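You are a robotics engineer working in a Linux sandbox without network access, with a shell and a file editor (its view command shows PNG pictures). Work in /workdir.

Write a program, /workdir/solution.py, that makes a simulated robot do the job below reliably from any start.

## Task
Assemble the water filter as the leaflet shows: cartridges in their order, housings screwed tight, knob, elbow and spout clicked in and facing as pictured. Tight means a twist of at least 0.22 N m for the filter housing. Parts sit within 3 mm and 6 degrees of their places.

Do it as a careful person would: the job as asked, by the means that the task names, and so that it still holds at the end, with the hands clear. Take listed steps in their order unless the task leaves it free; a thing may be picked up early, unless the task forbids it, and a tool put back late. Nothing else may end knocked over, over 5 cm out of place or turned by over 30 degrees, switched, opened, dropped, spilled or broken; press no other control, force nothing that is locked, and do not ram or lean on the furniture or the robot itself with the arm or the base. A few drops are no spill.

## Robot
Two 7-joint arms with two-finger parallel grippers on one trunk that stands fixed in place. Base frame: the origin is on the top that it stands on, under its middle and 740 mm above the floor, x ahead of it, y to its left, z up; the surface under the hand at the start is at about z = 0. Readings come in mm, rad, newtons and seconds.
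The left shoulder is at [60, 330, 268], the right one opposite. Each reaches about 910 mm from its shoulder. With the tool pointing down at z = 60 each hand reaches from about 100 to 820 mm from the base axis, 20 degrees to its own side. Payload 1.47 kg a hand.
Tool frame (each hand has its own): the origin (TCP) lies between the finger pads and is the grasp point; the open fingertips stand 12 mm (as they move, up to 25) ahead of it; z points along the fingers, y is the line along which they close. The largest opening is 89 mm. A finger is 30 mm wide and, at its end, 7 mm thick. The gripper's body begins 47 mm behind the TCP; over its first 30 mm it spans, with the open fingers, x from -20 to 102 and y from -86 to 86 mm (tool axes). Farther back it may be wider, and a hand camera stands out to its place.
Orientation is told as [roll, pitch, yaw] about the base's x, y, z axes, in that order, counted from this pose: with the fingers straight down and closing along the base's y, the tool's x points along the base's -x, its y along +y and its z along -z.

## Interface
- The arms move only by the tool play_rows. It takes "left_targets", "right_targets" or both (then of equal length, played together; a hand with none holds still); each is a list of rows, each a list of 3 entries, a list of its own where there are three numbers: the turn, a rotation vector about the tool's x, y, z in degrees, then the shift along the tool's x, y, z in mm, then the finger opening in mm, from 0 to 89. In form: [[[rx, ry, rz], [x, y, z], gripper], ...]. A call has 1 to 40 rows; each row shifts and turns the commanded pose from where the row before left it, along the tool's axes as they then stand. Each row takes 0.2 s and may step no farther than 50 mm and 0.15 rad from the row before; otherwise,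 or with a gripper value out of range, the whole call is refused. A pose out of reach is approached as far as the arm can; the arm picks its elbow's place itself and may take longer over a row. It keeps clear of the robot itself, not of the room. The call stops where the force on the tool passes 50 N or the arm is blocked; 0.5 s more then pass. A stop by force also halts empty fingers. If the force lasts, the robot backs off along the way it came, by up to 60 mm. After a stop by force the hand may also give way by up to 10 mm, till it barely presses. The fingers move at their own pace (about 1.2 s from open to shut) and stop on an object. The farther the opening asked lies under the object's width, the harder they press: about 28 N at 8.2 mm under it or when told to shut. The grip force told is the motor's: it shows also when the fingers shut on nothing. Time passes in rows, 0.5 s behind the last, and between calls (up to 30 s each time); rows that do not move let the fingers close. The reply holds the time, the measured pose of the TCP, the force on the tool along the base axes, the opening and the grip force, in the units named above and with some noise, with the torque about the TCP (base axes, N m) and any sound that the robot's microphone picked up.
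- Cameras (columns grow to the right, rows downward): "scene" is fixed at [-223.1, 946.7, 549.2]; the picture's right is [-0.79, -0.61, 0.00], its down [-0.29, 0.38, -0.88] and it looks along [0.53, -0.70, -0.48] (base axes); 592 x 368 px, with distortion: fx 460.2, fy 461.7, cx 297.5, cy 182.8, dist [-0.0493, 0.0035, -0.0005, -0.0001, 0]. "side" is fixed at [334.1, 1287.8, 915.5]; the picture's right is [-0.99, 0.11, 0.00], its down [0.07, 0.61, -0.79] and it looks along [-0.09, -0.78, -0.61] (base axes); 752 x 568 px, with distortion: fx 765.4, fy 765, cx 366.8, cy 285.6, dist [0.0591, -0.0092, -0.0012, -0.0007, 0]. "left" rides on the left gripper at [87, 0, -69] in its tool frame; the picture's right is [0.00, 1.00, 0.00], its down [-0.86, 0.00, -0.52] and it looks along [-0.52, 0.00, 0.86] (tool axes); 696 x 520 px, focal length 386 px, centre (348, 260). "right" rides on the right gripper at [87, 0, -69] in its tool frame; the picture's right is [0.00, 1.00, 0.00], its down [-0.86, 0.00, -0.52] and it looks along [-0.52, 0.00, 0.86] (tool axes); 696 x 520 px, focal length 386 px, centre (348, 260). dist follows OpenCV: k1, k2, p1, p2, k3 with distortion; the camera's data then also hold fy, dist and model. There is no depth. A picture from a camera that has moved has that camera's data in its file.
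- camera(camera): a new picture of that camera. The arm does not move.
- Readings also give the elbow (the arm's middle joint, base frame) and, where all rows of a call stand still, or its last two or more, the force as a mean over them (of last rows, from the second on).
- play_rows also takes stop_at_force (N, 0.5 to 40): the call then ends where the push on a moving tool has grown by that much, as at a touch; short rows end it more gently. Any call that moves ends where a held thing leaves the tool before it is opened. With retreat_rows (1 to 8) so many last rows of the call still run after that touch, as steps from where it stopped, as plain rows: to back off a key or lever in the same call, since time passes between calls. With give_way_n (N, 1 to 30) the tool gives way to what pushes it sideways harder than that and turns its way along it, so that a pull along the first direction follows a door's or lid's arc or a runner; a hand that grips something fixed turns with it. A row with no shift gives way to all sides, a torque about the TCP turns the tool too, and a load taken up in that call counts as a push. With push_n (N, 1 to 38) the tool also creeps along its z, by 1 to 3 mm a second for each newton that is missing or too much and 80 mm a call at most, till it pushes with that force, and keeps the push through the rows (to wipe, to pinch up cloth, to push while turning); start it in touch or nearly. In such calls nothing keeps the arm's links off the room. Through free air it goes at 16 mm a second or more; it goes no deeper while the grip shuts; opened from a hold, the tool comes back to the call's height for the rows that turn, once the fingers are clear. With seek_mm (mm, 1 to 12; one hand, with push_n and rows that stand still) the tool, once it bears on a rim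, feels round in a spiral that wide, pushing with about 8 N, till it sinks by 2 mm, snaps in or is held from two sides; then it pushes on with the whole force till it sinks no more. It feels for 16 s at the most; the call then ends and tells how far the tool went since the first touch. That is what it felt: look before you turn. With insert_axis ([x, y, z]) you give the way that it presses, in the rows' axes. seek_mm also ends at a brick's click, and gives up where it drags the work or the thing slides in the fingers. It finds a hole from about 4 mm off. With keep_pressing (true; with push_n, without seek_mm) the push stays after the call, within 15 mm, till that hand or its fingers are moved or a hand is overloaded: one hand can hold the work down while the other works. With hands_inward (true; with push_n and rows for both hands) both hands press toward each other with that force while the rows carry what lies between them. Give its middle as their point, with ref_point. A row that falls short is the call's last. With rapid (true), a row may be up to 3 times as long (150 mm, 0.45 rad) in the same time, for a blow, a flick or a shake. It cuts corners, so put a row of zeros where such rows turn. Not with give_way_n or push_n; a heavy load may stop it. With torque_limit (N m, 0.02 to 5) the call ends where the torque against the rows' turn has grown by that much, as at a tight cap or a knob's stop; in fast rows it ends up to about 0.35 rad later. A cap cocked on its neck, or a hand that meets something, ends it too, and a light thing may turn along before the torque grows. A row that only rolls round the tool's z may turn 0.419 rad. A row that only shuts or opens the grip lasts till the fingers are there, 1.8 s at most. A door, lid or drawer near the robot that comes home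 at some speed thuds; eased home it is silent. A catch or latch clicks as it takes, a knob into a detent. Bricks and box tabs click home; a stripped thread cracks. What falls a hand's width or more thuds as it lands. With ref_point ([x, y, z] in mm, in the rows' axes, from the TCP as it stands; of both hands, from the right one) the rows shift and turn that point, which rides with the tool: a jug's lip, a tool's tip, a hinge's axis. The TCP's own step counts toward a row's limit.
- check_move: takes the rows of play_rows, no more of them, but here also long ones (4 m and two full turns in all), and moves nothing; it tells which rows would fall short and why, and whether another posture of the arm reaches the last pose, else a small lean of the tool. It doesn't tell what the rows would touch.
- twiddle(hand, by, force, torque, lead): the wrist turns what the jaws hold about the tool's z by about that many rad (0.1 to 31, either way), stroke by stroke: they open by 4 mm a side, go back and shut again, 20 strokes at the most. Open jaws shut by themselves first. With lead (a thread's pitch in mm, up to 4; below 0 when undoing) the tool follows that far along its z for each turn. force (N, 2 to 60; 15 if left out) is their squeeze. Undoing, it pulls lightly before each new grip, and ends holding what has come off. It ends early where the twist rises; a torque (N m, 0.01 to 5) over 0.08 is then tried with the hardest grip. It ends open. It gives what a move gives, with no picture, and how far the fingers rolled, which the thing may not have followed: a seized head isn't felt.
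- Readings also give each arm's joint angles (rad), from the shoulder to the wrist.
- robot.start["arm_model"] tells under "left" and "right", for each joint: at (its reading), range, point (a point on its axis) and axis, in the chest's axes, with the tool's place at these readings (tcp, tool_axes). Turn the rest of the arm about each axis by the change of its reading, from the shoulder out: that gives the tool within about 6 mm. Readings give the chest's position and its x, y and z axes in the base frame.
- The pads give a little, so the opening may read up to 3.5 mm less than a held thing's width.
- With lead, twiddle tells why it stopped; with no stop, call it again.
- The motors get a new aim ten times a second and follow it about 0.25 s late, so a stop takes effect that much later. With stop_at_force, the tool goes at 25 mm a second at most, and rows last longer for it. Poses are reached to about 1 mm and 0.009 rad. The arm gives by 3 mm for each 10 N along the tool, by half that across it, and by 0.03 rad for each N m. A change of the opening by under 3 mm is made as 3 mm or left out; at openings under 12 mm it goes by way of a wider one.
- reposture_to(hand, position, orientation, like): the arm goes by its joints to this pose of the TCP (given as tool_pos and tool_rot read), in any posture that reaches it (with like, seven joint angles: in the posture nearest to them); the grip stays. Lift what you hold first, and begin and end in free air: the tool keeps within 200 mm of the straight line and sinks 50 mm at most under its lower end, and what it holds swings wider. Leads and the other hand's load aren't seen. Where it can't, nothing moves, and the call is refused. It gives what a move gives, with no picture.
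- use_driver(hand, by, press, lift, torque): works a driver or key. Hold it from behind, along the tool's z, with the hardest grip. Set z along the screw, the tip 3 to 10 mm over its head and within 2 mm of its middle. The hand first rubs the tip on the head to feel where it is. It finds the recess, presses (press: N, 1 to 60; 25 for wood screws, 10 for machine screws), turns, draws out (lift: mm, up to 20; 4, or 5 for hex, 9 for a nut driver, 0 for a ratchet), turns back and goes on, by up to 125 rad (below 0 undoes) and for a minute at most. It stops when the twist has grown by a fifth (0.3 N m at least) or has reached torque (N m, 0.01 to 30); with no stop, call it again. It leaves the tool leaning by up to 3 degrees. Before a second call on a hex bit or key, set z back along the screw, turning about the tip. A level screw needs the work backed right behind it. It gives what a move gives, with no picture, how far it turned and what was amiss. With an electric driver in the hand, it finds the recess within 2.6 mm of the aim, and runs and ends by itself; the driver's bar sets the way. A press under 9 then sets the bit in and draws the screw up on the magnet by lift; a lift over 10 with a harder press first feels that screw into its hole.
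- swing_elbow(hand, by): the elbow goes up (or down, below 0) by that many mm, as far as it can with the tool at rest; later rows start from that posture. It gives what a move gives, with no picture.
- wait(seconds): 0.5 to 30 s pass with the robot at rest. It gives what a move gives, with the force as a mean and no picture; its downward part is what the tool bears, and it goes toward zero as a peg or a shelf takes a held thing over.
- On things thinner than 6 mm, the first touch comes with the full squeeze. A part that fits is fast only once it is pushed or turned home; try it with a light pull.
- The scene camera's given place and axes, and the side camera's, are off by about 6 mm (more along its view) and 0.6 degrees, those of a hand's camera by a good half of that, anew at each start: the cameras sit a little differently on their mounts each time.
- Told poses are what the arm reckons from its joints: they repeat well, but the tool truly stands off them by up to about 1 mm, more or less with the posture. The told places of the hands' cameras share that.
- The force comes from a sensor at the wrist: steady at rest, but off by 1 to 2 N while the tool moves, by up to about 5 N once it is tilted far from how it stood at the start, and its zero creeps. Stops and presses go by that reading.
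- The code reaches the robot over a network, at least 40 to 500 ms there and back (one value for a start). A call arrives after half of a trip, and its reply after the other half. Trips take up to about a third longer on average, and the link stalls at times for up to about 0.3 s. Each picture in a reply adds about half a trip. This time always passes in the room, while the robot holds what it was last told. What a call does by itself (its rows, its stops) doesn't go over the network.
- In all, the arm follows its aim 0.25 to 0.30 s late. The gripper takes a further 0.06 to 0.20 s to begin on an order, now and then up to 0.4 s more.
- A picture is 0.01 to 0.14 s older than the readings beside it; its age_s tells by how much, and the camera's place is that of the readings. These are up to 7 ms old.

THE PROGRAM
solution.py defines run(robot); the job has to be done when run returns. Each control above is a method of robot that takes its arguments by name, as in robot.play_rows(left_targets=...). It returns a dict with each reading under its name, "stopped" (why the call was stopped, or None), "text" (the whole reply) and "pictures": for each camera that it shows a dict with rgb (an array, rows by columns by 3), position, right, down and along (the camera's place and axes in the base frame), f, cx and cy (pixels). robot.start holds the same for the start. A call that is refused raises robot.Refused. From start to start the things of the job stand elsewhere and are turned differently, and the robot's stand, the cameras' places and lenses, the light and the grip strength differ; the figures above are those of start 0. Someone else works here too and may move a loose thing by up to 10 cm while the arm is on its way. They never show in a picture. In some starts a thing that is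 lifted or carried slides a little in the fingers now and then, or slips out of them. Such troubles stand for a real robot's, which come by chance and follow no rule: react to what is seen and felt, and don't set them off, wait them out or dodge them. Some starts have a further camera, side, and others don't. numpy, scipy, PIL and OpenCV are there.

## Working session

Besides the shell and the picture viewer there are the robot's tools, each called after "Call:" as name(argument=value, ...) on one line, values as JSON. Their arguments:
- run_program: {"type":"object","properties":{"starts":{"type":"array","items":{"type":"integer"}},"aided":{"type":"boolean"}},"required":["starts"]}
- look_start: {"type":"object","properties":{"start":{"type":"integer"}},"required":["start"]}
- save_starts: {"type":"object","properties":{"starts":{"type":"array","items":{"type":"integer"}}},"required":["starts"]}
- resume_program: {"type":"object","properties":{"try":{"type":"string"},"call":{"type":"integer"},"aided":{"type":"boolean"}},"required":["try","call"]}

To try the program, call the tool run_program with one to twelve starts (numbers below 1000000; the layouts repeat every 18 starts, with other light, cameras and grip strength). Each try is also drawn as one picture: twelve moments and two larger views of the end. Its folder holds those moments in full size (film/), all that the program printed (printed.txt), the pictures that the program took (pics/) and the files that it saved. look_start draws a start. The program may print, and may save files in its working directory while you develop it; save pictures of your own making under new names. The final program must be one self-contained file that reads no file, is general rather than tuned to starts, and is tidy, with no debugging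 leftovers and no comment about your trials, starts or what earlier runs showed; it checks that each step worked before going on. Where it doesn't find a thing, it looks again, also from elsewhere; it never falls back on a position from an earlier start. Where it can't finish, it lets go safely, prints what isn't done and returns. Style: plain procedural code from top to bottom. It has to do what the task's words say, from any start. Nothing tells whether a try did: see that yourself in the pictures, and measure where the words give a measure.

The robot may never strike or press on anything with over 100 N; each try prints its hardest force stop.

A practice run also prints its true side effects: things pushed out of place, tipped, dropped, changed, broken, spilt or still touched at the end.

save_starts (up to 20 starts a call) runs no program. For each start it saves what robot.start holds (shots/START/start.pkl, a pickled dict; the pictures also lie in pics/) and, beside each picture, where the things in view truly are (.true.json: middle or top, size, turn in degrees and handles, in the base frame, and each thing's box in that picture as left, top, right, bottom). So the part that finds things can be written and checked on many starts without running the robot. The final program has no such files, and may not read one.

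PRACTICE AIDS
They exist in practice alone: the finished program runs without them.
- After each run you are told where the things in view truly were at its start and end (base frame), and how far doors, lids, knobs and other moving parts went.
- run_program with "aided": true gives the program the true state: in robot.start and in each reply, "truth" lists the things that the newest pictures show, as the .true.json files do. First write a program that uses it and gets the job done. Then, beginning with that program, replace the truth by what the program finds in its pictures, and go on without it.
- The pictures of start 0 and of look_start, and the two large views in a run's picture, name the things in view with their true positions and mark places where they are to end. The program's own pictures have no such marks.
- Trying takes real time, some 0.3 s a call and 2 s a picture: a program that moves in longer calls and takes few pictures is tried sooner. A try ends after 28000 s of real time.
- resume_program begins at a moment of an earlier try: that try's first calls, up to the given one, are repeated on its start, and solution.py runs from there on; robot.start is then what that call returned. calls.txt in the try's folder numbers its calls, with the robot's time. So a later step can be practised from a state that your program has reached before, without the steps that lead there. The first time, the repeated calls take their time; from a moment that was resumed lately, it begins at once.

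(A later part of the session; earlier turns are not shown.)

```bash
cd /workdir && cat src/d_look* src/e_fit* src/f_parts*
```

```text
# ---------------------------------------------------------------- looking

CAMERA = pose(Rotation.from_matrix([[0, -0.855, -0.5185], [1, 0, 0], [0, -0.5185, 0.855]]).as_matrix(), [87, 0, -69])


def snap(hand):
    """Takes a picture with a hand's camera and notes how the robot stood."""
    picture = bot["robot"].camera(camera=hand)["pictures"][hand]
    axes = Rotation.from_matrix(np.c_[picture["right"], picture["down"], picture["along"]]).as_matrix()
    return {"hand": hand, "rgb": np.asarray(picture["rgb"]), "told": pose(axes, picture["position"]), "f": picture["f"],
            "centre": np.array([picture["cx"], picture["cy"]]) - 0.5, "tool": tool_pose(hand),
            "joints": {h: joints(h) for h in HANDS}, "gap": opening(hand)}


def look_from(eyes, target, hands=HANDS, rolls=range(0, 360, 45)):
    """Looks at the target from the first of these places that an empty hand can reach. Gives the view or None."""
    for eye in eyes:
        along = unit(np.asarray(target, float) - eye)
        right = unit(np.cross(X, along))
        goals = [pose(np.c_[right, np.cross(along, right), along] @ spin(Z, roll), eye) @ inverse(CAMERA) for roll in rolls]
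        options = []
        for hand in [h for h in hands if bot["held"][h] is None]:
            found = reach(hand, [[goal] for goal in goals], hand_balls(89))
            if found:
                options.append((found[0] + (not is_parked(other_hand(hand))), hand, found[1], goals[found[2]]))
        for _, hand, q, goal in sorted(options, key=lambda option: option[0]):
            if bring(hand, q, goal):
                set_grip(hand, 89)
                play(hand, still())
                return snap(hand)
    return None


def set_heights(heights):
    """Turns a map of heights into the distance from each cell of the space over the table to what stands there."""
    levels = (np.arange(MAP_SHAPE[2]) + 0.5) * FIELD_CELL
    filled = levels < heights[..., None] + FIELD_CELL / 2 * (heights[..., None] > 0)
    world["heights"] = heights
    world["field"] = (ndimage.distance_transform_edt(~filled) * FIELD_CELL - FIELD_CELL / 2).astype(np.float32)


def map_cells():
    return np.stack(np.meshgrid(*(np.arange(n) + 0.5 for n in MAP_SHAPE[:2]), indexing="ij"), -1) * FIELD_CELL + MAP_CORNER


def unknown_heights():
    x = map_cells()[..., 0]
    return np.select([x < -120, x < 450], [0, 210], 280)


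def begin(robot):
    start = robot.start
    bot.update(robot=robot, reading=start, held={h: None for h in HANDS}, grip={h: 89 for h in HANDS},
               mount={h: np.eye(4) for h in HANDS}, cast={},
               shoulder={h: np.add(start["arm_model"][h]["point"][1], start["chest position"]) for h in HANDS})
    world.update(parts=[], templates={}, chance=np.random.default_rng(0), unrest=0, middle=0,
                 fixed=stand_solids(), walls=np.array([[-400.0, -560], [680, 560]]))
    world["in doubt"] = False
    set_heights(unknown_heights())


# ---------------------------------------------------------------- fitting shapes to pictures

def camera_pose(view):
    return view["told"] @ bot["mount"][view["hand"]]


def pixels(view, points):
    """Where points, given in the camera's axes, lie in the picture."""
    return view["f"] * points[..., :2] / np.maximum(points[..., 2:], 1) + view["centre"]


def sample(image, places, order=1):
    return ndimage.map_coordinates(image, [places[..., 1], places[..., 0]], order=order, cval=0)


def clear_of_robot(view):
    """1 for the pixels that no part of the robot covers."""
    if "unmasked" not in view:
        clear = np.ones(view["rgb"].shape[:2], np.uint8)
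        to_camera = inverse(camera_pose(view))
        ring = np.array([[np.cos(a), np.sin(a)] for a in np.arange(12) * np.pi / 6])

        def outlines(centres, radii):
            centres = apply(to_camera, centres)
            across = unit(np.cross(centres, Y + 1e-3))
            both = np.stack([across, unit(np.cross(centres, across))], 1)
            return centres[:, None] + (radii[:, None, None] + 1) * (ring @ both)

        shapes = []
        for hand, q in view["joints"].items():
            centres, radii = arm_balls(hand, q, BODY_BALLS[:0] if hand == view["hand"] else hand_balls(89))
            shapes += list(outlines(centres[0], 1.1 * radii))
        for finger in np.split(hand_balls(view["gap"])[len(BODY_BALLS):], 2):
            rims = outlines(apply(view["tool"], finger[:, :3]), finger[:, 3] - 1.5)
            shapes += [rims[:-6].reshape(-1, 3), rims[-11:].reshape(-1, 3)]
        for shape in shapes:
            if shape[:, 2].min() > 10:
                cv2.fillConvexPoly(clear, cv2.convexHull(pixels(view, shape).round().astype(np.int32)), 0)
        view["unmasked"] = clear
    return view["unmasked"]


def hidden(eye, points, solids, shrink=0.3):
    """Which of the points lie behind one of the solids."""
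    behind = np.zeros(len(points), bool)
    for T, half, bore, _ in solids:
        start, way = (eye - T[:3, 3]) @ T[:3, :3], (points - eye) @ T[:3, :3] + 1e-9
        ends = np.sort([(half - shrink - start) / way, (shrink - half - start) / way], axis=0)
        enter, leave = np.maximum(ends[0].max(1), 0), np.minimum(ends[1].min(1), 1)
        if bore is not None and (enter < leave).any():
            square = (way[:, :2] ** 2).sum(1)
            middle = -way[:, :2] @ start[:2] / square
            miss = start[:2] @ start[:2] - middle ** 2 * square
            outer, inner = (np.sqrt(np.maximum(r * r - miss, 0) / square) for r in (half[0] - shrink, bore + shrink))
            enter, leave = np.maximum(enter, middle - outer), np.minimum(leave, middle + outer)
            leave[(middle - inner < enter) & (leave < middle + inner) & (bore > 0)] = 0
        behind |= (enter < leave) & (half.min() > shrink)
    return behind


def edges_of(solids, eye, spacing):
    """Points along the solids' edges and outlines as seen from the eye, and the edges' directions there."""
    points, along = [np.zeros((0, 3))], [np.zeros((0, 3))]
    for T, half, bore, paint in solids:
        lines = []
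        if paint is None:
            continue
        if bore is None:
            for axis, a, b in ((np.roll([1, 0, 0], k), np.roll([0, 1, 0], k), np.roll([0, 0, 1], k)) for k in range(3)):
                lines += [((i * a + j * b) * half, axis * half) for i in (-1, 1) for j in (-1, 1)]
        else:
            for radius in filter(None, (half[0], bore)) if paint != "chrome" else ():
                angles = np.linspace(0, 2 * np.pi, int(np.clip(6.3 * radius / spacing, 10, 64)), endpoint=False)
                circle = np.c_[np.cos(angles), np.sin(angles), 0 * angles]
                for z in (half[2], -half[2])[:1 + (half[2] > 0.5)]:
                    points.append(apply(T, radius * circle + z * Z))
                    along.append(np.cross(Z, circle) @ T[:3, :3].T)
            local = apply(inverse(T), eye)
            if np.hypot(*local[:2]) > 1.2 * half[0]:
                aside = np.degrees(np.arccos(half[0] / np.hypot(*local[:2])))
                lines += [(spin(Z, heading(local) + s * aside) @ X * half[0], half[2] * Z) for s in (-1, 1)]
        for middle, arm in lines:
            count = int(min(40, 2 * np.linalg.norm(arm) / spacing))
            points.append(apply(T, middle + np.linspace(-1, 1, count + 2)[1:-1, None] * arm))
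            along.append(np.tile(unit(T[:3, :3] @ arm), (count, 1)))
    return np.vstack(points), np.vstack(along)


def find_edges(view, solids, T, others, width):
    """Looks for the edges of the solids, posed T in the camera's axes, up to so many pixels across each.

    Gives the points on the solids, the pixels found for them, the directions across and the contrast.
    """
    eye = inverse(T)[:3, 3]
    points, along = edges_of(solids, eye, 3 * np.linalg.norm(eye) / view["f"])
    seen = apply(T, points)
    places = pixels(view, seen)
    across = unit((pixels(view, apply(T, points + 0.1 * along)) - places)[:, ::-1] * [1, -1])
    keep = (seen[:, 2] > 20) & np.all([sample(clear_of_robot(view), places + s * (width + 2) * across, 0) for s in (-1, 0, 1)], 0)
    keep[keep] = ~hidden(eye, points[keep], solids) & ~hidden(camera_pose(view)[:3, 3], apply(camera_pose(view), seen[keep]), others, -1)
    points, places, across = points[keep], places[keep], across[keep]
    if not keep.any():
        return points, places, across, np.zeros(0)
    if "tone" not in view:
        view["tone"] = cv2.GaussianBlur(np.log(view["rgb"].astype(np.float32) + 25), (0, 0), 0.7)
    steps = np.arange(-width - 1, width + 1.1, 0.5)
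    grid = places[:, None, None] + steps[:, None, None] * across[:, None, None] + [[-1], [0], [1]] * (across[:, None, None, ::-1] * [1, -1])
    grid = grid.reshape(len(points), -1, 2).astype(np.float32)
    profile = cv2.remap(view["tone"], grid, None, cv2.INTER_CUBIC).reshape(len(points), -1, 3, 3).mean(2)
    slope = profile[:, 2:] - profile[:, :-2]
    slope = np.sqrt(slope.mean(2) ** 2 + 4 * slope.var(2))
    before, here, after = slope[:, :-2], slope[:, 1:-1], slope[:, 2:]
    peaks = np.where((here >= before) & (here >= after), here, 0)
    rows, best = np.arange(len(points)), (np.sqrt(peaks) * np.exp(-0.7 * (steps[2:-2] / width) ** 2)).argmax(1)
    before, here, after = before[rows, best], here[rows, best], after[rows, best]
    offset = steps[2:-2][best] + np.clip(0.25 * (after - before) / np.maximum(2 * here - before - after, 1e-6), -0.5, 0.5)
    return points, places + offset[:, None] * across, across, peaks[rows, best]


def fit_edges(views, solids, poses_for, spread, widths, others=()):
    """Finds the values, each about its spread in size, for which poses_for(values) lays the solids on the pictures' edges.

    The search narrows through the widths (mm). Also tells for each point on the solids' edges whether it is borne out.
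    """
    values, spread = np.zeros(len(spread)), np.array(spread, float)

    def misses(trial):
        return np.concatenate([((pixels(view, apply(T, points)) - places) * across).sum(1)
                               for view, T, (points, places, across, _) in zip(views, poses_for(trial), found)])

    for width in widths:
        poses = poses_for(values)
        spans = [np.clip(np.round(2 * width * view["f"] / np.linalg.norm(apply(T, solids[0][0][:3, 3]))) / 2, 1.5, 18)
                 for view, T in zip(views, poses)]
        found = [find_edges(view, solids, T, others, span) for view, T, span in zip(views, poses, spans)]
        contrast = np.concatenate([edges[3] for edges in found])
        span = np.repeat(spans, [len(edges[3]) for edges in found])
        start, miss = values, misses(values)
        J = np.array([misses(values + step) - miss for step in np.diag(0.01 * spread)]).T * 100
        for scale in np.geomspace(span, 0.2 * span + 0.2, 8):
            left = miss + J @ ((values - start) / spread)
            weight = np.clip((contrast - 0.01) / 0.05, 0, 1) / (1 + (left / scale) ** 2) ** 2 / (2 + scale ** 2)
            values = values - spread * np.linalg.solve(J.T * weight @ J + np.eye(len(values)), J.T @ (weight * left) + values / spread)
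    return values, (abs(misses(values)) < 0.9) & (contrast > 0.025)


def small_move(values):
    """The pose for a shift (mm) and a rotation vector (degrees)."""
    return pose(Rotation.from_rotvec(np.radians(values[3:6])).as_matrix(), values[:3])


def fit_pose(views, solids, T, spread, widths=(5, 3, 1.5, 0.8, 0.5), others=(), about=None):
    """Refines a pose by a shift and a turn of this spread, in the axes of a frame (the room's, at the thing, if none)."""
    about = pose(None, apply(T, sum(bounds(solids)) / 2)) if about is None else about
    rest, cameras = inverse(about) @ T, [inverse(camera_pose(view)) @ about for view in views]
    values, borne = fit_edges(views, solids, lambda v: [C @ small_move(v) @ rest for C in cameras], spread, widths, others)
    return about @ small_move(values) @ rest, borne


# ---------------------------------------------------------------- the parts

NECKS = [(20, 100), (20, 18), (20, -64)]
DRIP_RING, INLET, OUTLET, SHAFT = (-28, -138), (-30, 152), (36, -138), (-40, -23)
PLATE = 32
SPOUT_BEND = [[0, 0, 36]] + [[32 - 32 * np.cos(a), 0, 118 + 32 * np.sin(a)] for a in np.linspace(0, np.pi, 9)] + [[64, 0, 110]]
# Each part in its own axes: z is up when it is in its place, and x is the way that it faces.
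SHAPES = {
    "ring": [post(0.5, 4.3, 26.1, "red", 21.8)],
    "white cartridge": [post(0.5, 85.4, 15.8, "white", 5.4)],
    "black cartridge": [post(0.5, 85.4, 15.8, "black", 5.4)],
    "orange cartridge": [post(0.5, 85.4, 15.8, "orange", 5.4)],
    "cap": [post(0, 10, 19.6, "blue"), post(-0.1, 0, 17, "blue")],
    "housing": [post(0, 70.5, 25, "clear"), post(70.5, 98.5, 25.6, "white"), post(99.2, 100, 24, "white")],
    "knob": [post(0.4, 17.8, 12.9, "glossy"), post(19.2, 20.1, 11, "metal"), post(19.6, 20.3, 7.1, "blue")],
    "cup": [post(1.2, 19.4, 22.3, "metal", 20), post(0.3, 1.2, 22.3, "metal")],
    "elbow": [post(0.2, 24.4, 8.4, "green"), post(24.4, 26.4, 6.45, "green"), post(-13.2, 0.2, 3.8, "green"),
              rod([0, 0, 16], [21.8, 0, 16], 7.4, "green"), rod([21.8, 0, 16], [26, 0, 16], 5.45, "white")],
    "spout": [post(0, 12, 5, "metal"), post(12, 36, 10, "metal")] + [rod(a, b, 5, "chrome") for a, b in zip(SPOUT_BEND, SPOUT_BEND[1:])],
    "base": [block([-61, -172.5, 0], [61, 172.5, 29.5], "white"), block([-58, -169.5, 0], [58, 169.5, PLATE]),
             post(PLATE, 37.2, 26, "white", 23.1, DRIP_RING),
             post(PLATE, 48, 9.4, "white", 5.5, INLET), post(46, 46.6, 4, "black", at=INLET),
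             post(PLATE, 48, 10.4, "white", 6.7, OUTLET), post(31, 38, 10, "white", at=SHAFT), post(38, 48.4, 3.5, "white", at=SHAFT)]
    + [solid for at in NECKS for solid in (post(PLATE, 48, 20.8, "white", 17.8, at), post(PLATE, 56.2, 5, "white", at=at))],
}
KIT = {"ring": 3, "housing": 3, "orange cartridge": 1, "black cartridge": 1, "white cartridge": 1, "elbow": 1,
       "cap": 3, "knob": 1, "cup": 1, "spout": 1}
FACING = ("elbow", "spout", "base")
CLICKING = ("knob", "elbow", "spout")
UPRIGHT, INVERTED, ROLLED = np.eye(3), spin(X, 180), spin(Y, 90)


def rests(kind):
    """The ways in which a part can stand or lie, each of them turned by up to half a turn about the vertical."""
    if kind in FACING:
        return [spin(Z, yaw) @ spin(X, roll) for yaw in (0, 180) for roll in ((0,) if kind == "base" else (0, 90, -90))]
    if kind == "ring" or "cartridge" in kind:
        return [UPRIGHT] + [ROLLED] * (kind != "ring")
    return [UPRIGHT, INVERTED, ROLLED, ROLLED.T]


def bounds(solids):
    """The lowest and the highest corner of the box round these solids."""
    extents = [abs(T[:3, :3]) @ half if bore is None else half[0] * np.hypot(T[:3, 0], T[:3, 1]) + half[2] * abs(T[:3, 2])
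               for T, half, bore, _ in solids]
    centres = np.array([solid[0][:3, 3] for solid in solids])
    return (centres - extents).min(0), (centres + extents).max(0)


def middle(kind):
    return sum(bounds(SHAPES[kind])) / 2


def centre_of(part):
    return apply(part["pose"], middle(part["kind"]))


def solids_of(part):
    return [] if part["pose"] is None else placed(SHAPES[part["kind"]], part["pose"])


def fitted_parts():
    return [part for part in world["parts"] if part["seat"] is not None and part["kind"] != "base"]


def loose_parts():
    return [part for part in world["parts"] if part["seat"] is None and part["pose"] is not None]


def other_solids(part, within=250):
    """The solids of the other parts near this one."""
    return [solid for other in world["parts"] if other is not part for solid in solids_of(other)
            if part["pose"] is None or other["kind"] == "base" or np.linalg.norm((other["pose"] - part["pose"])[:2, 3]) < within]


def lattice(low, high, step):
    axes = [(a + b) / 2 + step * (np.arange(n) - (n - 1) / 2) for a, b, n in zip(low, high, np.ceil((high - low) / step).astype(int))]
    return np.stack(np.meshgrid(*axes, indexing="ij"), -1)


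def load_balls(kind, in_hand):
    """Balls in the tool frame that cover a part in the hand."""
    balls = []
    for T, half, _, _ in placed(SHAPES[kind], in_hand):
        count = int(np.ceil(half[2] / half[0] * 1.5))
        for along in (np.arange(count) + 0.5) / count * 2 - 1:
            balls.append([*apply(T, along * half[2] * Z), np.hypot(half[0], half[2] / count)])
    return np.array(balls)


def inner_points(solid):
    """Some points spread through a solid."""
    T, half, bore, _ = solid
    shares = np.random.default_rng(0).uniform(-0.8, 0.8, (int(np.clip(np.sort(half)[1:].prod() / 6, 6, 40)), 3))
    if bore is not None:
        radius = (half[0] + bore) / 2 + shares[:, 0] * (half[0] - bore) * 0.4
        shares[:, :2] = radius[:, None] / half[0] * np.c_[np.cos(4 * shares[:, 1]), np.sin(4 * shares[:, 1])]
    return apply(T, shares * half)
```

```bash
cd /workdir && cat src/g_find* src/h_survey*
```

```text
# ---------------------------------------------------------------- finding things by their paint

# Each paint under white light: the ends of a line in (log red/green, log blue/green), how far from that line
# it may lie, and the range of its log brightness (0 is white plastic in full light).
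PAINTS = {
    "table": ((0.21, -0.12), (0.38, -0.41), 0.075, -1.65, -0.3),
    "red": ((0.7, -0.12), (1.5, -0.16), 0.14, -3, 1),
    "orange": ((0.52, -0.48), (0.72, -0.9), 0.08, -3, 1),
    "green": ((-0.3, -0.26), (-1.1, -0.72), 0.14, -3, 1),
    "blue": ((-0.2, 0.33), (-0.8, 0.65), 0.15, -3, 1),
    "clear": ((-0.17, 0.13), (0.06, -0.04), 0.06, -1.8, 1),
    "white": ((0, 0), (0.05, -0.09), 0.06, -1.15, 2),
    "black": ((0, 0.03), (0.08, -0.08), 0.1, -5, -1.1),
    "glossy": ((0, 0.03), (0.3, -0.3), 0.13, -5, -1.35),
    "metal": ((0, 0), (0.1, -0.13), 0.07, -1.6, 2),
    "chrome": ((0, 0), (0.14, -0.18), 0.07, -1.6, 2)}
TABLE_TINT = np.array([0.33, -0.31, -1.0], np.float32)


def tints(view):
    red, green, blue = cv2.split(np.log(cv2.GaussianBlur(view["rgb"].astype(np.float32), (0, 0), 0.8) + 4))
    return np.dstack([red - green, blue - green, (red + green + blue) / 3])


def balance(views):
    """Takes each camera's colour cast from the wood of the table."""
    for hand in {view["hand"] for view in views}:
        seen = np.vstack([tints(view)[::4, ::4].reshape(-1, 3) for view in views if view["hand"] == hand])
        bot["cast"][hand] = np.median(seen[(seen[:, 0] > 0.1) & (seen[:, 0] - seen[:, 1] > 0.25)], 0) - TABLE_TINT
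    for view in views:
        for known in [*PAINTS, "wood"]:
            view.pop(known, None)


def paint_map(view, paint):
    """How well each pixel fits this paint, from 0 to 255."""
    if paint not in view:
        a, b, tolerance, darkest, brightest = PAINTS[paint]
        tint = tints(view) - bot["cast"][view["hand"]]
        off, line = tint[..., :2] - np.float32(a), np.float32(b) - np.float32(a)
        off -= np.clip(off @ line / (line @ line), 0, 1)[..., None] * line
        chroma = np.clip(1.5 - np.hypot(off[..., 0], off[..., 1]) / tolerance, 0, 1)
        light = np.clip(0.5 + 4 * np.minimum(tint[..., 2] - darkest, brightest - tint[..., 2]), 0, 1)
        view[paint] = (255 * chroma * light).astype(np.uint8)
    return view[paint]


def paint_share(views, solids, T, others=()):
    """How well the pictures show the paints of the solids in this pose, from 0 to 1."""
    solids, shares = placed(solids, T), []
    for paint in {solid[3] for solid in solids} - {None}:
        points = np.vstack([inner_points(solid) for solid in solids if solid[3] == paint])
        covers = [solid for solid in solids if solid[3] not in (paint, None)] + list(others)
        for view in views:
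            local = apply(inverse(camera_pose(view)), points)
            shown = (sample(clear_of_robot(view), pixels(view, local), 0) > 0) & (local[:, 2] > 20)
            shown &= ~hidden(camera_pose(view)[:3, 3], points, covers)
            shares += list(sample(paint_map(view, paint), pixels(view, local[shown]), 0) / 255)
    return sum(shares) / max(len(shares), 6)


def level_image(view, image, height, corner, shape, cell):
    """The picture laid onto a grid of cells at this height."""
    eye = camera_pose(view)
    if height > eye[2, 3] - 30:
        return np.zeros(shape, image.dtype)
    to_camera = eye[:3, :3].T @ np.c_[cell * Y, cell * X, [corner[0] + cell / 2, corner[1] + cell / 2, height] - eye[:3, 3]]
    lens = np.array([[view["f"], 0, view["centre"][0]], [0, view["f"], view["centre"][1]], [0, 0, 1]])
    return cv2.warpPerspective(image, lens @ to_camera, tuple(shape[::-1]), flags=cv2.INTER_LINEAR | cv2.WARP_INVERSE_MAP)


def template(kind, rest):
    """Points on top of a resting part, and others just round it that must not show its paint: (pose, points, paints, weights)."""
    low, high = bounds(placed(SHAPES[kind], pose(rest)))
    T = pose(rest, -np.r_[(low + high)[:2] / 2, low[2]])
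    solids = [solid for solid in placed(SHAPES[kind], T) if solid[3]]
    step = 5.0 if kind == "base" else 1.5
    grid = lattice(bounds(solids)[0] - [7 * step, 7 * step, 0], bounds(solids)[1] + [7 * step, 7 * step, 0], step)
    owner = np.zeros(grid.shape[:3], int)
    for number, solid in enumerate(solids, 1):
        owner[distance_to(grid.reshape(-1, 3), [solid]).reshape(owner.shape) < 0.2] = number
    top = owner.shape[2] - 1 - (owner[..., ::-1] > 0).argmax(2)
    away, (i, j) = ndimage.distance_transform_edt(~owner.any(2), return_indices=True)
    heights = grid[i, j, top[i, j], 2]
    points = np.dstack([grid[..., 0, :2], ndimage.grey_closing(heights, 31) if kind == "cup" else heights]).reshape(-1, 3)
    paints = np.array([solid[3] for solid in solids])[owner[i, j, top[i, j]] - 1].ravel()
    inside, beside = away.ravel() == 0, (away.ravel() > 2) & (away.ravel() < 6)
    chosen = []
    for paint in sorted(set(paints)):
        own = inside & (paints == paint)
        off = ndimage.distance_transform_edt(~own.reshape(away.shape)).ravel()
        for zone, sign in ((own, 1), (beside & (off < off[beside].min() + 4), -1)):
            pool = np.random.default_rng(0).permutation(np.flatnonzero(zone))[:36]
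            chosen += [(points[k], paint, sign * np.sqrt(own.sum()) / len(pool)) for k in pool]
    points, paints, weights = map(np.array, zip(*chosen))
    return T, points, paints, weights / np.maximum(weights, 0).sum()


def overlaps(kind, T, solids):
    points = np.vstack([inner_points(solid) for solid in placed(SHAPES[kind], T)])
    return (distance_to(points, solids) < -1).mean() > 0.08


def proposals(views, kind, ways, low, high, floors, known, count):
    """For each way of resting, the poses in a rectangle and apart from the known solids where the template fits best."""
    cell, border = (5.0, 44) if kind == "base" else (2.5, 40)
    size = np.ceil((np.array(high) - low) / cell).astype(int)
    grid = (np.array(low) - border * cell, tuple(size + 2 * border), cell)
    counts, shares, found, least = {}, {}, [], 1.3 if len(views) > 4 else 1

    def share(paint, height):
        if height not in counts:
            counts[height] = sum(level_image(view, clear_of_robot(view), height, *grid).astype(np.float32) for view in views)
        if (paint, height) not in shares:
            total = sum(level_image(view, paint_map(view, paint) * clear_of_robot(view), height, *grid).astype(np.float32) for view in views)
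            shares[paint, height] = (total / 255 / np.maximum(counts[height], least)) ** (1.5 if paint == "chrome" else 3)
        return shares[paint, height]

    for rest in ways:
        if (kind, rest.tobytes()) not in world["templates"]:
            world["templates"][kind, rest.tobytes()] = template(kind, rest)
        T, points, paints, weights = world["templates"][kind, rest.tobytes()]
        yaws = range(0, 180, {"base": 4, "spout": 7}.get(kind, 12)) if kind in FACING or abs(rest[2, 2]) < 0.5 else [0]
        peaks = []
        for floor in floors:
            best, best_yaw = np.full(size, -1.0, np.float32), np.zeros(size)
            for yaw in yaws:
                score = np.zeros(size, np.float32)
                steps = np.round(points @ spin(Z, yaw).T / cell).astype(int) + border
                for (i, j, _), z, paint, weight in zip(steps, points[:, 2], paints, weights):
                    score += np.float32(weight) * share(paint, 4 * round((z + floor) / 4))[i:i + size[0], j:j + size[1]]
                best_yaw[score > best] = yaw
                np.maximum(best, score, out=best)
            peaks += [(best[i, j], best_yaw[i, j], [*(low + (np.array([i, j]) + 0.5) * cell), floor])
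                      for i, j in np.argwhere((best == ndimage.maximum_filter(best, 9)) & (best > 0.12))]
        poses = (pose(spin(Z, yaw), place) @ T for _, yaw, place in sorted(peaks, reverse=True)[:60])
        found += islice((T for T in poses if not overlaps(kind, T, known)), count)
    return found


def views_of(views, point, count=6):
    """The views that show this point, the nearest first."""
    local = [apply(inverse(camera_pose(view)), [point]) for view in views]
    shown = [(np.linalg.norm(p), k) for k, p in enumerate(local)
             if p[0, 2] > 20 and sample(clear_of_robot(views[k]), pixels(views[k], p), 0)[0]]
    return [views[k] for _, k in sorted(shown)[:count]]


def confirm(views, kind, T, spread, others=(), about=None, widths=(5, 3, 1.5, 0.8, 0.5)):
    """Fits a part to the pictures from this pose on. Gives the pose, how sure it is (0 to 1) and how much was seen."""
    T, borne = fit_pose(views, SHAPES[kind], T, spread, widths, others, about)
    painted = paint_share(views, SHAPES[kind], T, others) / (0.4 if kind in ("spout", "cup") else 0.75)
    return T, borne.sum() / max(len(borne), 30) * min(1, painted), len(borne) / len(views)


def apart(kind, T, other):
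    return np.linalg.norm(apply(T - other, middle(kind))[:2]) > (45 if kind == "spout" else 22)


def sightings(views, kind, ways, low, high, floors, known, count):
    """The places in a rectangle where the pictures show such a part apart from the known solids, as (sureness, pose)."""
    spread = [3, 3, 0.5, 1, 1, 5] if len(floors) == 1 else [3, 3, 3, 8, 8, 8]
    fitted, found = [], []
    for T in proposals(views, kind, ways, low, high, floors, known + world["fixed"], count + 3):
        near = views_of(views, apply(T, middle(kind)))
        close = [solid for solid in known if np.linalg.norm((solid[0] - T)[:2, 3]) < 150 + solid[1].max()]
        for yaw in ((0, -4, 4) if kind == "spout" else (0,)) if near else ():
            fit, sure, seen = confirm(near, kind, pose(spin(Z, yaw) @ T[:3, :3], T[:3, 3]), spread, close)
            fitted.append((fit, sure * (0.8 if len(near) == 1 and len(views) > 4 else 1), seen))
            if sure < 0.25:
                break
    for T, sure, seen in sorted(fitted, key=lambda fit: (0.25 - fit[1]) * fit[2]):
        if sure > 0.3 and all(apart(kind, T, other) for _, other in found):
            found.append((sure, T))
    return sorted(found, key=lambda sighting: -sighting[0])


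def find(views, kind, low, high, known, count, like=None):
    """Up to so many sightings of a part: resting like this pose or, failing that, in any way and also on other things."""
    found = []
    if like is not None:
        ways = [rest for rest in rests(kind) if any(abs(rest[2, 2] - T[2, 2]) < 0.6 for T in like)]
        found = sightings(views, kind, ways, low, high, [bounds(placed(SHAPES[kind], like[0]))[0][2]], known, count)[:count]
    if len(found) < count or found[-1][0] < 0.52:
        for sure, T in sightings(views, kind, rests(kind), low, high, [0, 11, PLATE], known, count):
            rivals = [k for k, (_, other) in enumerate(found) if not apart(kind, T, other)]
            if all(sure > found[k][0] + 0.1 for k in rivals):
                found = [sighting for k, sighting in enumerate(found) if k not in rivals] + [(sure - 0.1 * bool(like), T)]
    return sorted((sighting for sighting in found if sighting[0] > 0.3), key=lambda sighting: -sighting[0])[:count]


def as_laid_out(kind):
    """The poses, bar place and yaw, in which such parts are laid out for the job."""
    if kind == "elbow":
        return [pose(spin(X, 90), 8.5 * Z)]
    return [pose(None, {"ring": 11, "spout": 10}.get(kind, 0) * Z)] + [pose(ROLLED)] * (kind == "housing")


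def calibrate(hand, views, base):
    """Finds how a hand's camera sits on its mount, from pictures of the base. Gives the base's pose and how sure it is."""
    views = views_of([view for view in views if view["hand"] == hand], apply(base, [0, 0, PLATE]), 9)

    def poses_for(values):
        T = base @ small_move([*values[6:8], 0, 0, 0, values[8]])
        return [inverse(shifted(view["told"], off) @ small_move(values[:6])) @ T for view, off in zip(views, values[9:].reshape(-1, 3))]

    spread = np.r_[5, 5, 5, 0.5, 0.5, 0.5, 10, 10, 3, np.full(3 * len(views), 0.3)]
    values, borne = fit_edges(views, SHAPES["base"], poses_for, spread, (14, 10, 6, 4, 3, 2, 1.5, 1))
    bot["mount"][hand] = small_move(values[:6])
    return base @ small_move([*values[6:8], 0, 0, 0, values[8]]), borne.mean()


def free_of_things(views, height):
    """The map's cells at this height through which a picture shows the table's wood."""
    for view in views:
        if "wood" not in view:
            view["wood"] = (cv2.GaussianBlur(paint_map(view, "table"), (0, 0), 2.5) > 170) * clear_of_robot(view)
    return sum(level_image(view, view["wood"], height, MAP_CORNER, MAP_SHAPE[:2], FIELD_CELL) for view in views) > 0


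def map_table(views):
    """Keeps the arms within the table as far as it has been seen, for it may end at a wall. Gives its near edge."""
    low, high = np.percentile(map_cells()[ndimage.binary_opening(free_of_things(views, 0), np.ones((3, 3)))], [0.2, 99.8], axis=0)
    world["walls"] = np.array([np.minimum(world["walls"][0], low), np.maximum(world["walls"][1], high)])
    return low[0]


def heights_in(views):
    """How high things may stand on the table, going by where the pictures show its wood."""
    free = np.dstack([free_of_things(views, level * FIELD_CELL + 1) for level in range(MAP_SHAPE[2])])
    return np.where(free.any(2), free.argmax(2), MAP_SHAPE[2]) * FIELD_CELL


def map_clutter(views):
    """Maps the other things than the parts."""
    heights = ndimage.grey_closing(np.minimum(heights_in(views), unknown_heights()), (3, 3))
    heights[map_cells()[..., 0] < map_table(views) + 20] = 0
    world["heights"] = heights
    strike_from_clutter(world["fixed"] + [solid for part in world["parts"] for solid in solids_of(part)])


def strike_from_clutter(solids):
    cells, heights = map_cells().reshape(-1, 2), world["heights"].copy()
    filled = [(T, half, bore and 0, paint) for T, half, bore, paint in solids]
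    beside = np.min([distance_to(np.c_[cells, np.full(len(cells), z)], filled) for z in (10, 25, 90)], 0) < 14
    heights[beside.reshape(heights.shape)] = 0
    set_heights(ndimage.grey_opening(heights, (2, 2)))


# ---------------------------------------------------------------- surveying the table

EYE_HEIGHT = 430


def look_down(x, y, hands=HANDS):
    """A picture straight down on a spot, or as near to it as a hand can get. Gives a list of one view or none."""
    spots = [np.array([x, y]) + share * np.array([370 - x, 0.3 * (world["middle"] - y)]) for share in (0, 0.25, 0.5)]
    view = look_from([np.r_[spot, EYE_HEIGHT] for spot in spots], [x, y, 0], hands)
    return [view] if view else []


def views_round(place, eyes, yaws):
    """Pictures of a place from these sides, each from the first of these offsets that a hand can reach."""
    return list(filter(None, (look_from([place + spin(Z, yaw) @ eye for eye in eyes], place) for yaw in yaws)))


def close_views(place):
    return views_round(place, ([170, 0, 260], [110, 0, 310]), (45, 135, 225, 315))


def find_base(views, low=(100, -600), high=(620, 700), count=1):
    """The base's pose in a rectangle, fitted to so many of the nearest views; None if it does not show."""
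    fits = []
    for T, yaw in product(proposals(views, "base", rests("base"), np.array(low), high, [0], world["fixed"], 2), (0, 180)):
        T = T @ pose(spin(Z, yaw))
        on_it = [solid for part in fitted_parts() for solid in placed(SHAPES[part["kind"]], T @ part["seat"])]
        near = views_of(views, T[:3, 3], count)
        if near:
            fits.append(confirm(near, "base", T, [8, 8, 6, 1, 1, 3], on_it, widths=(12, 8, 5, 3, 2, 1.5)))
    T, sure, _ = max(fits, key=lambda fit: fit[1], default=(None, 0, 0))
    return pose(spin(Z, heading(T[:3, 0])), [*T[:2, 3], 0]) if sure > 0.5 else None


def survey_spots(base):
    """The spots to look down on, for each hand those on its side, from the middle outward."""
    spots = [(base[0, 3] + x, base[1, 3] + y) for y in (135, -135, 400, -400) for x in (-150, 90, 330)]
    return {hand: sorted((spot for spot in spots if (spot[1] > 0) == (hand == "left")),
                         key=lambda spot: (round(abs(spot[1]) / 20), abs(spot[0] - 370))) for hand in HANDS}


def look_for_base():
    """Looks over the table till the base shows. Gives its pose and the views."""
    views = []
    for spots in (((370, -130), (370, 130), (370, 390)), ((370, -390), (520, -130), (520, 260), (220, 130), (370, 600))):
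        for x, y in spots:
            views += look_down(x, y, [HANDS[int(y < 0)]])
        balance(views)
        map_table(views)
        base = find_base(views)
        if base is not None:
            return base, views
    raise Trouble("the filter base is nowhere to be seen")


def look_at_base(hand, base, turn):
    """Pictures of the base with the camera rolled four ways."""
    views = []
    for roll, height in ((turn, 340), (turn + 90, 380), (turn + 180, 340), (turn + 270, 380)):
        eyes = [base[:3, 3] + [x, SIDE[hand] * y, height] for x, y in ((0, 0), (0, 80), (60, 80), (0, 160), (0, 240), (-60, 300))]
        views += filter(None, [look_from(eyes, base[:3, 3] + 40 * Z, [hand], [roll, roll + 20, roll - 20])])
    return views


def survey():
    """Finds the base, learns how the cameras sit, finds the parts and maps what else stands about."""
    base, views = look_for_base()
    world["middle"] = base[1, 3]
    for hand, spots in survey_spots(base).items():
        for x, y in spots:
            if all(np.hypot(*(view["told"][:2, 3] - [x, y])) > 70 for view in views):
                views += look_down(x, y, [hand])
                map_table(views)
        views += look_at_base(hand, base, 0)
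    balance(views)
    for hand in HANDS:
        fitted, sure = calibrate(hand, views, base)
        if sure < 0.5:
            more = look_at_base(hand, base, 45)
            again = find_base(more)
            fitted, sure = calibrate(hand, more, base if again is None else again)
        note("calibrated", hand, sure, fitted[:3, 3], heading(fitted[:3, 0]))
        if sure < 0.35:
            raise Trouble(f"the {hand} hand's pictures do not agree on the base")
        base = fitted
    for view in views:
        view.pop("unmasked", None)
    world["base"] = {"kind": "base", "pose": base, "seat": np.eye(4)}
    world["parts"] = [world["base"]]
    for kind, count in KIT.items():
        known = [solid for part in world["parts"] for solid in solids_of(part)]
        found = find(views, kind, base[:2, 3] - [330, 520], base[:2, 3] + [330, 520], known, count, as_laid_out(kind))
        poses = [T for sure, T in found if sure > 0.4]
        world["parts"] += [{"kind": kind, "pose": T, "seat": None, "last": None, "moves": 0} for T in poses + [None] * (count - len(poses))]
    world["rack"] = [centre_of(part) for part in world["parts"] if part["kind"] == "ring" and part["pose"] is not None]
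    map_clutter(views)


def lose(part, last):
    part.update(pose=None, seat=None, last=np.array(last[:2]))
    world["in doubt"] = True


def clutter_height(place):
    return ndimage.map_coordinates(world["heights"], ((place[:2] - MAP_CORNER) / FIELD_CELL - 0.5)[:, None], order=0, mode="nearest")[0]


def spot_part(part, views, low, high, least):
    """Looks for a lost part in these pictures. What stands where other things were mapped counts for less."""
    found = find(views, part["kind"], low, high, other_solids(part), 3) if views else []
    mapped = part["last"] is not None
    sure, T = max(((sure - 0.2 * (mapped and clutter_height(apply(T, middle(part["kind"]))) > 40), T) for sure, T in found),
                  key=lambda sighting: sighting[0], default=(0, None))
    if sure > least:
        part["pose"] = T
        if not mapped:
            strike_from_clutter(solids_of(part))
    return sure > least


def search(part):
    """Looks for a lost part round where it was last, and then over the whole table."""
    views = []
    if part["last"] is not None:
        for off in ((70, 0), (-50, 80), (-50, -80)):
            views += look_down(*(part["last"] + off))
        if spot_part(part, views, part["last"] - 220, part["last"] + 220, 0.52):
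            return True
    base = world["base"]["pose"]
    for hand, spots in survey_spots(base).items():
        for x, y in spots:
            views += look_down(x + world["chance"].uniform(-40, 40), y + world["chance"].uniform(-40, 40), [hand])
    return spot_part(part, views, np.array([-120, base[1, 3] - 750]), np.array([world["walls"][1, 0], base[1, 3] + 750]), 0.38)


def look_round(place):
    """Looks at a place from low down on all sides, to learn how much room there is over the things near it."""
    views = views_round(place, ([280, 0, 230], [240, 0, 300]), range(0, 360, 45))
    set_heights(np.minimum(world["heights"], ndimage.grey_closing(heights_in(views), (3, 3))))


def refit_base(views):
    """Finds the base anew as these pictures show it; the parts on it go along."""
    base = world["base"]
    others = other_solids(base) + held_solids()
    T, sure, _ = confirm(views, "base", base["pose"], [1.5, 1.5, 0.25, 0.03, 0.03, 0.3], others, widths=(3, 2, 1.2, 0.8, 0.5))
    if sure < 0.35:
        T, sure, _ = confirm(views, "base", base["pose"], [10, 10, 0.25, 0.03, 0.03, 4], others, widths=(12, 8, 5, 3, 1.5, 0.8))
    if sure < 0.35:
        world["in doubt"] = True
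        raise Trouble("the base is not where it was")
    move_base(T)


def move_base(T):
    base = pose(spin(Z, heading(T[:3, 0])), [*T[:2, 3], np.clip(T[2, 3], -1.5, 1.5)])
    for part in world["parts"]:
        if part["seat"] is not None:
            part["pose"] = base @ part["seat"]


def held_solids():
    return [solid for hand, part in bot["held"].items() if part for solid in placed(SHAPES[part["kind"]], tool_pose(hand) @ part["in_hand"])]
```

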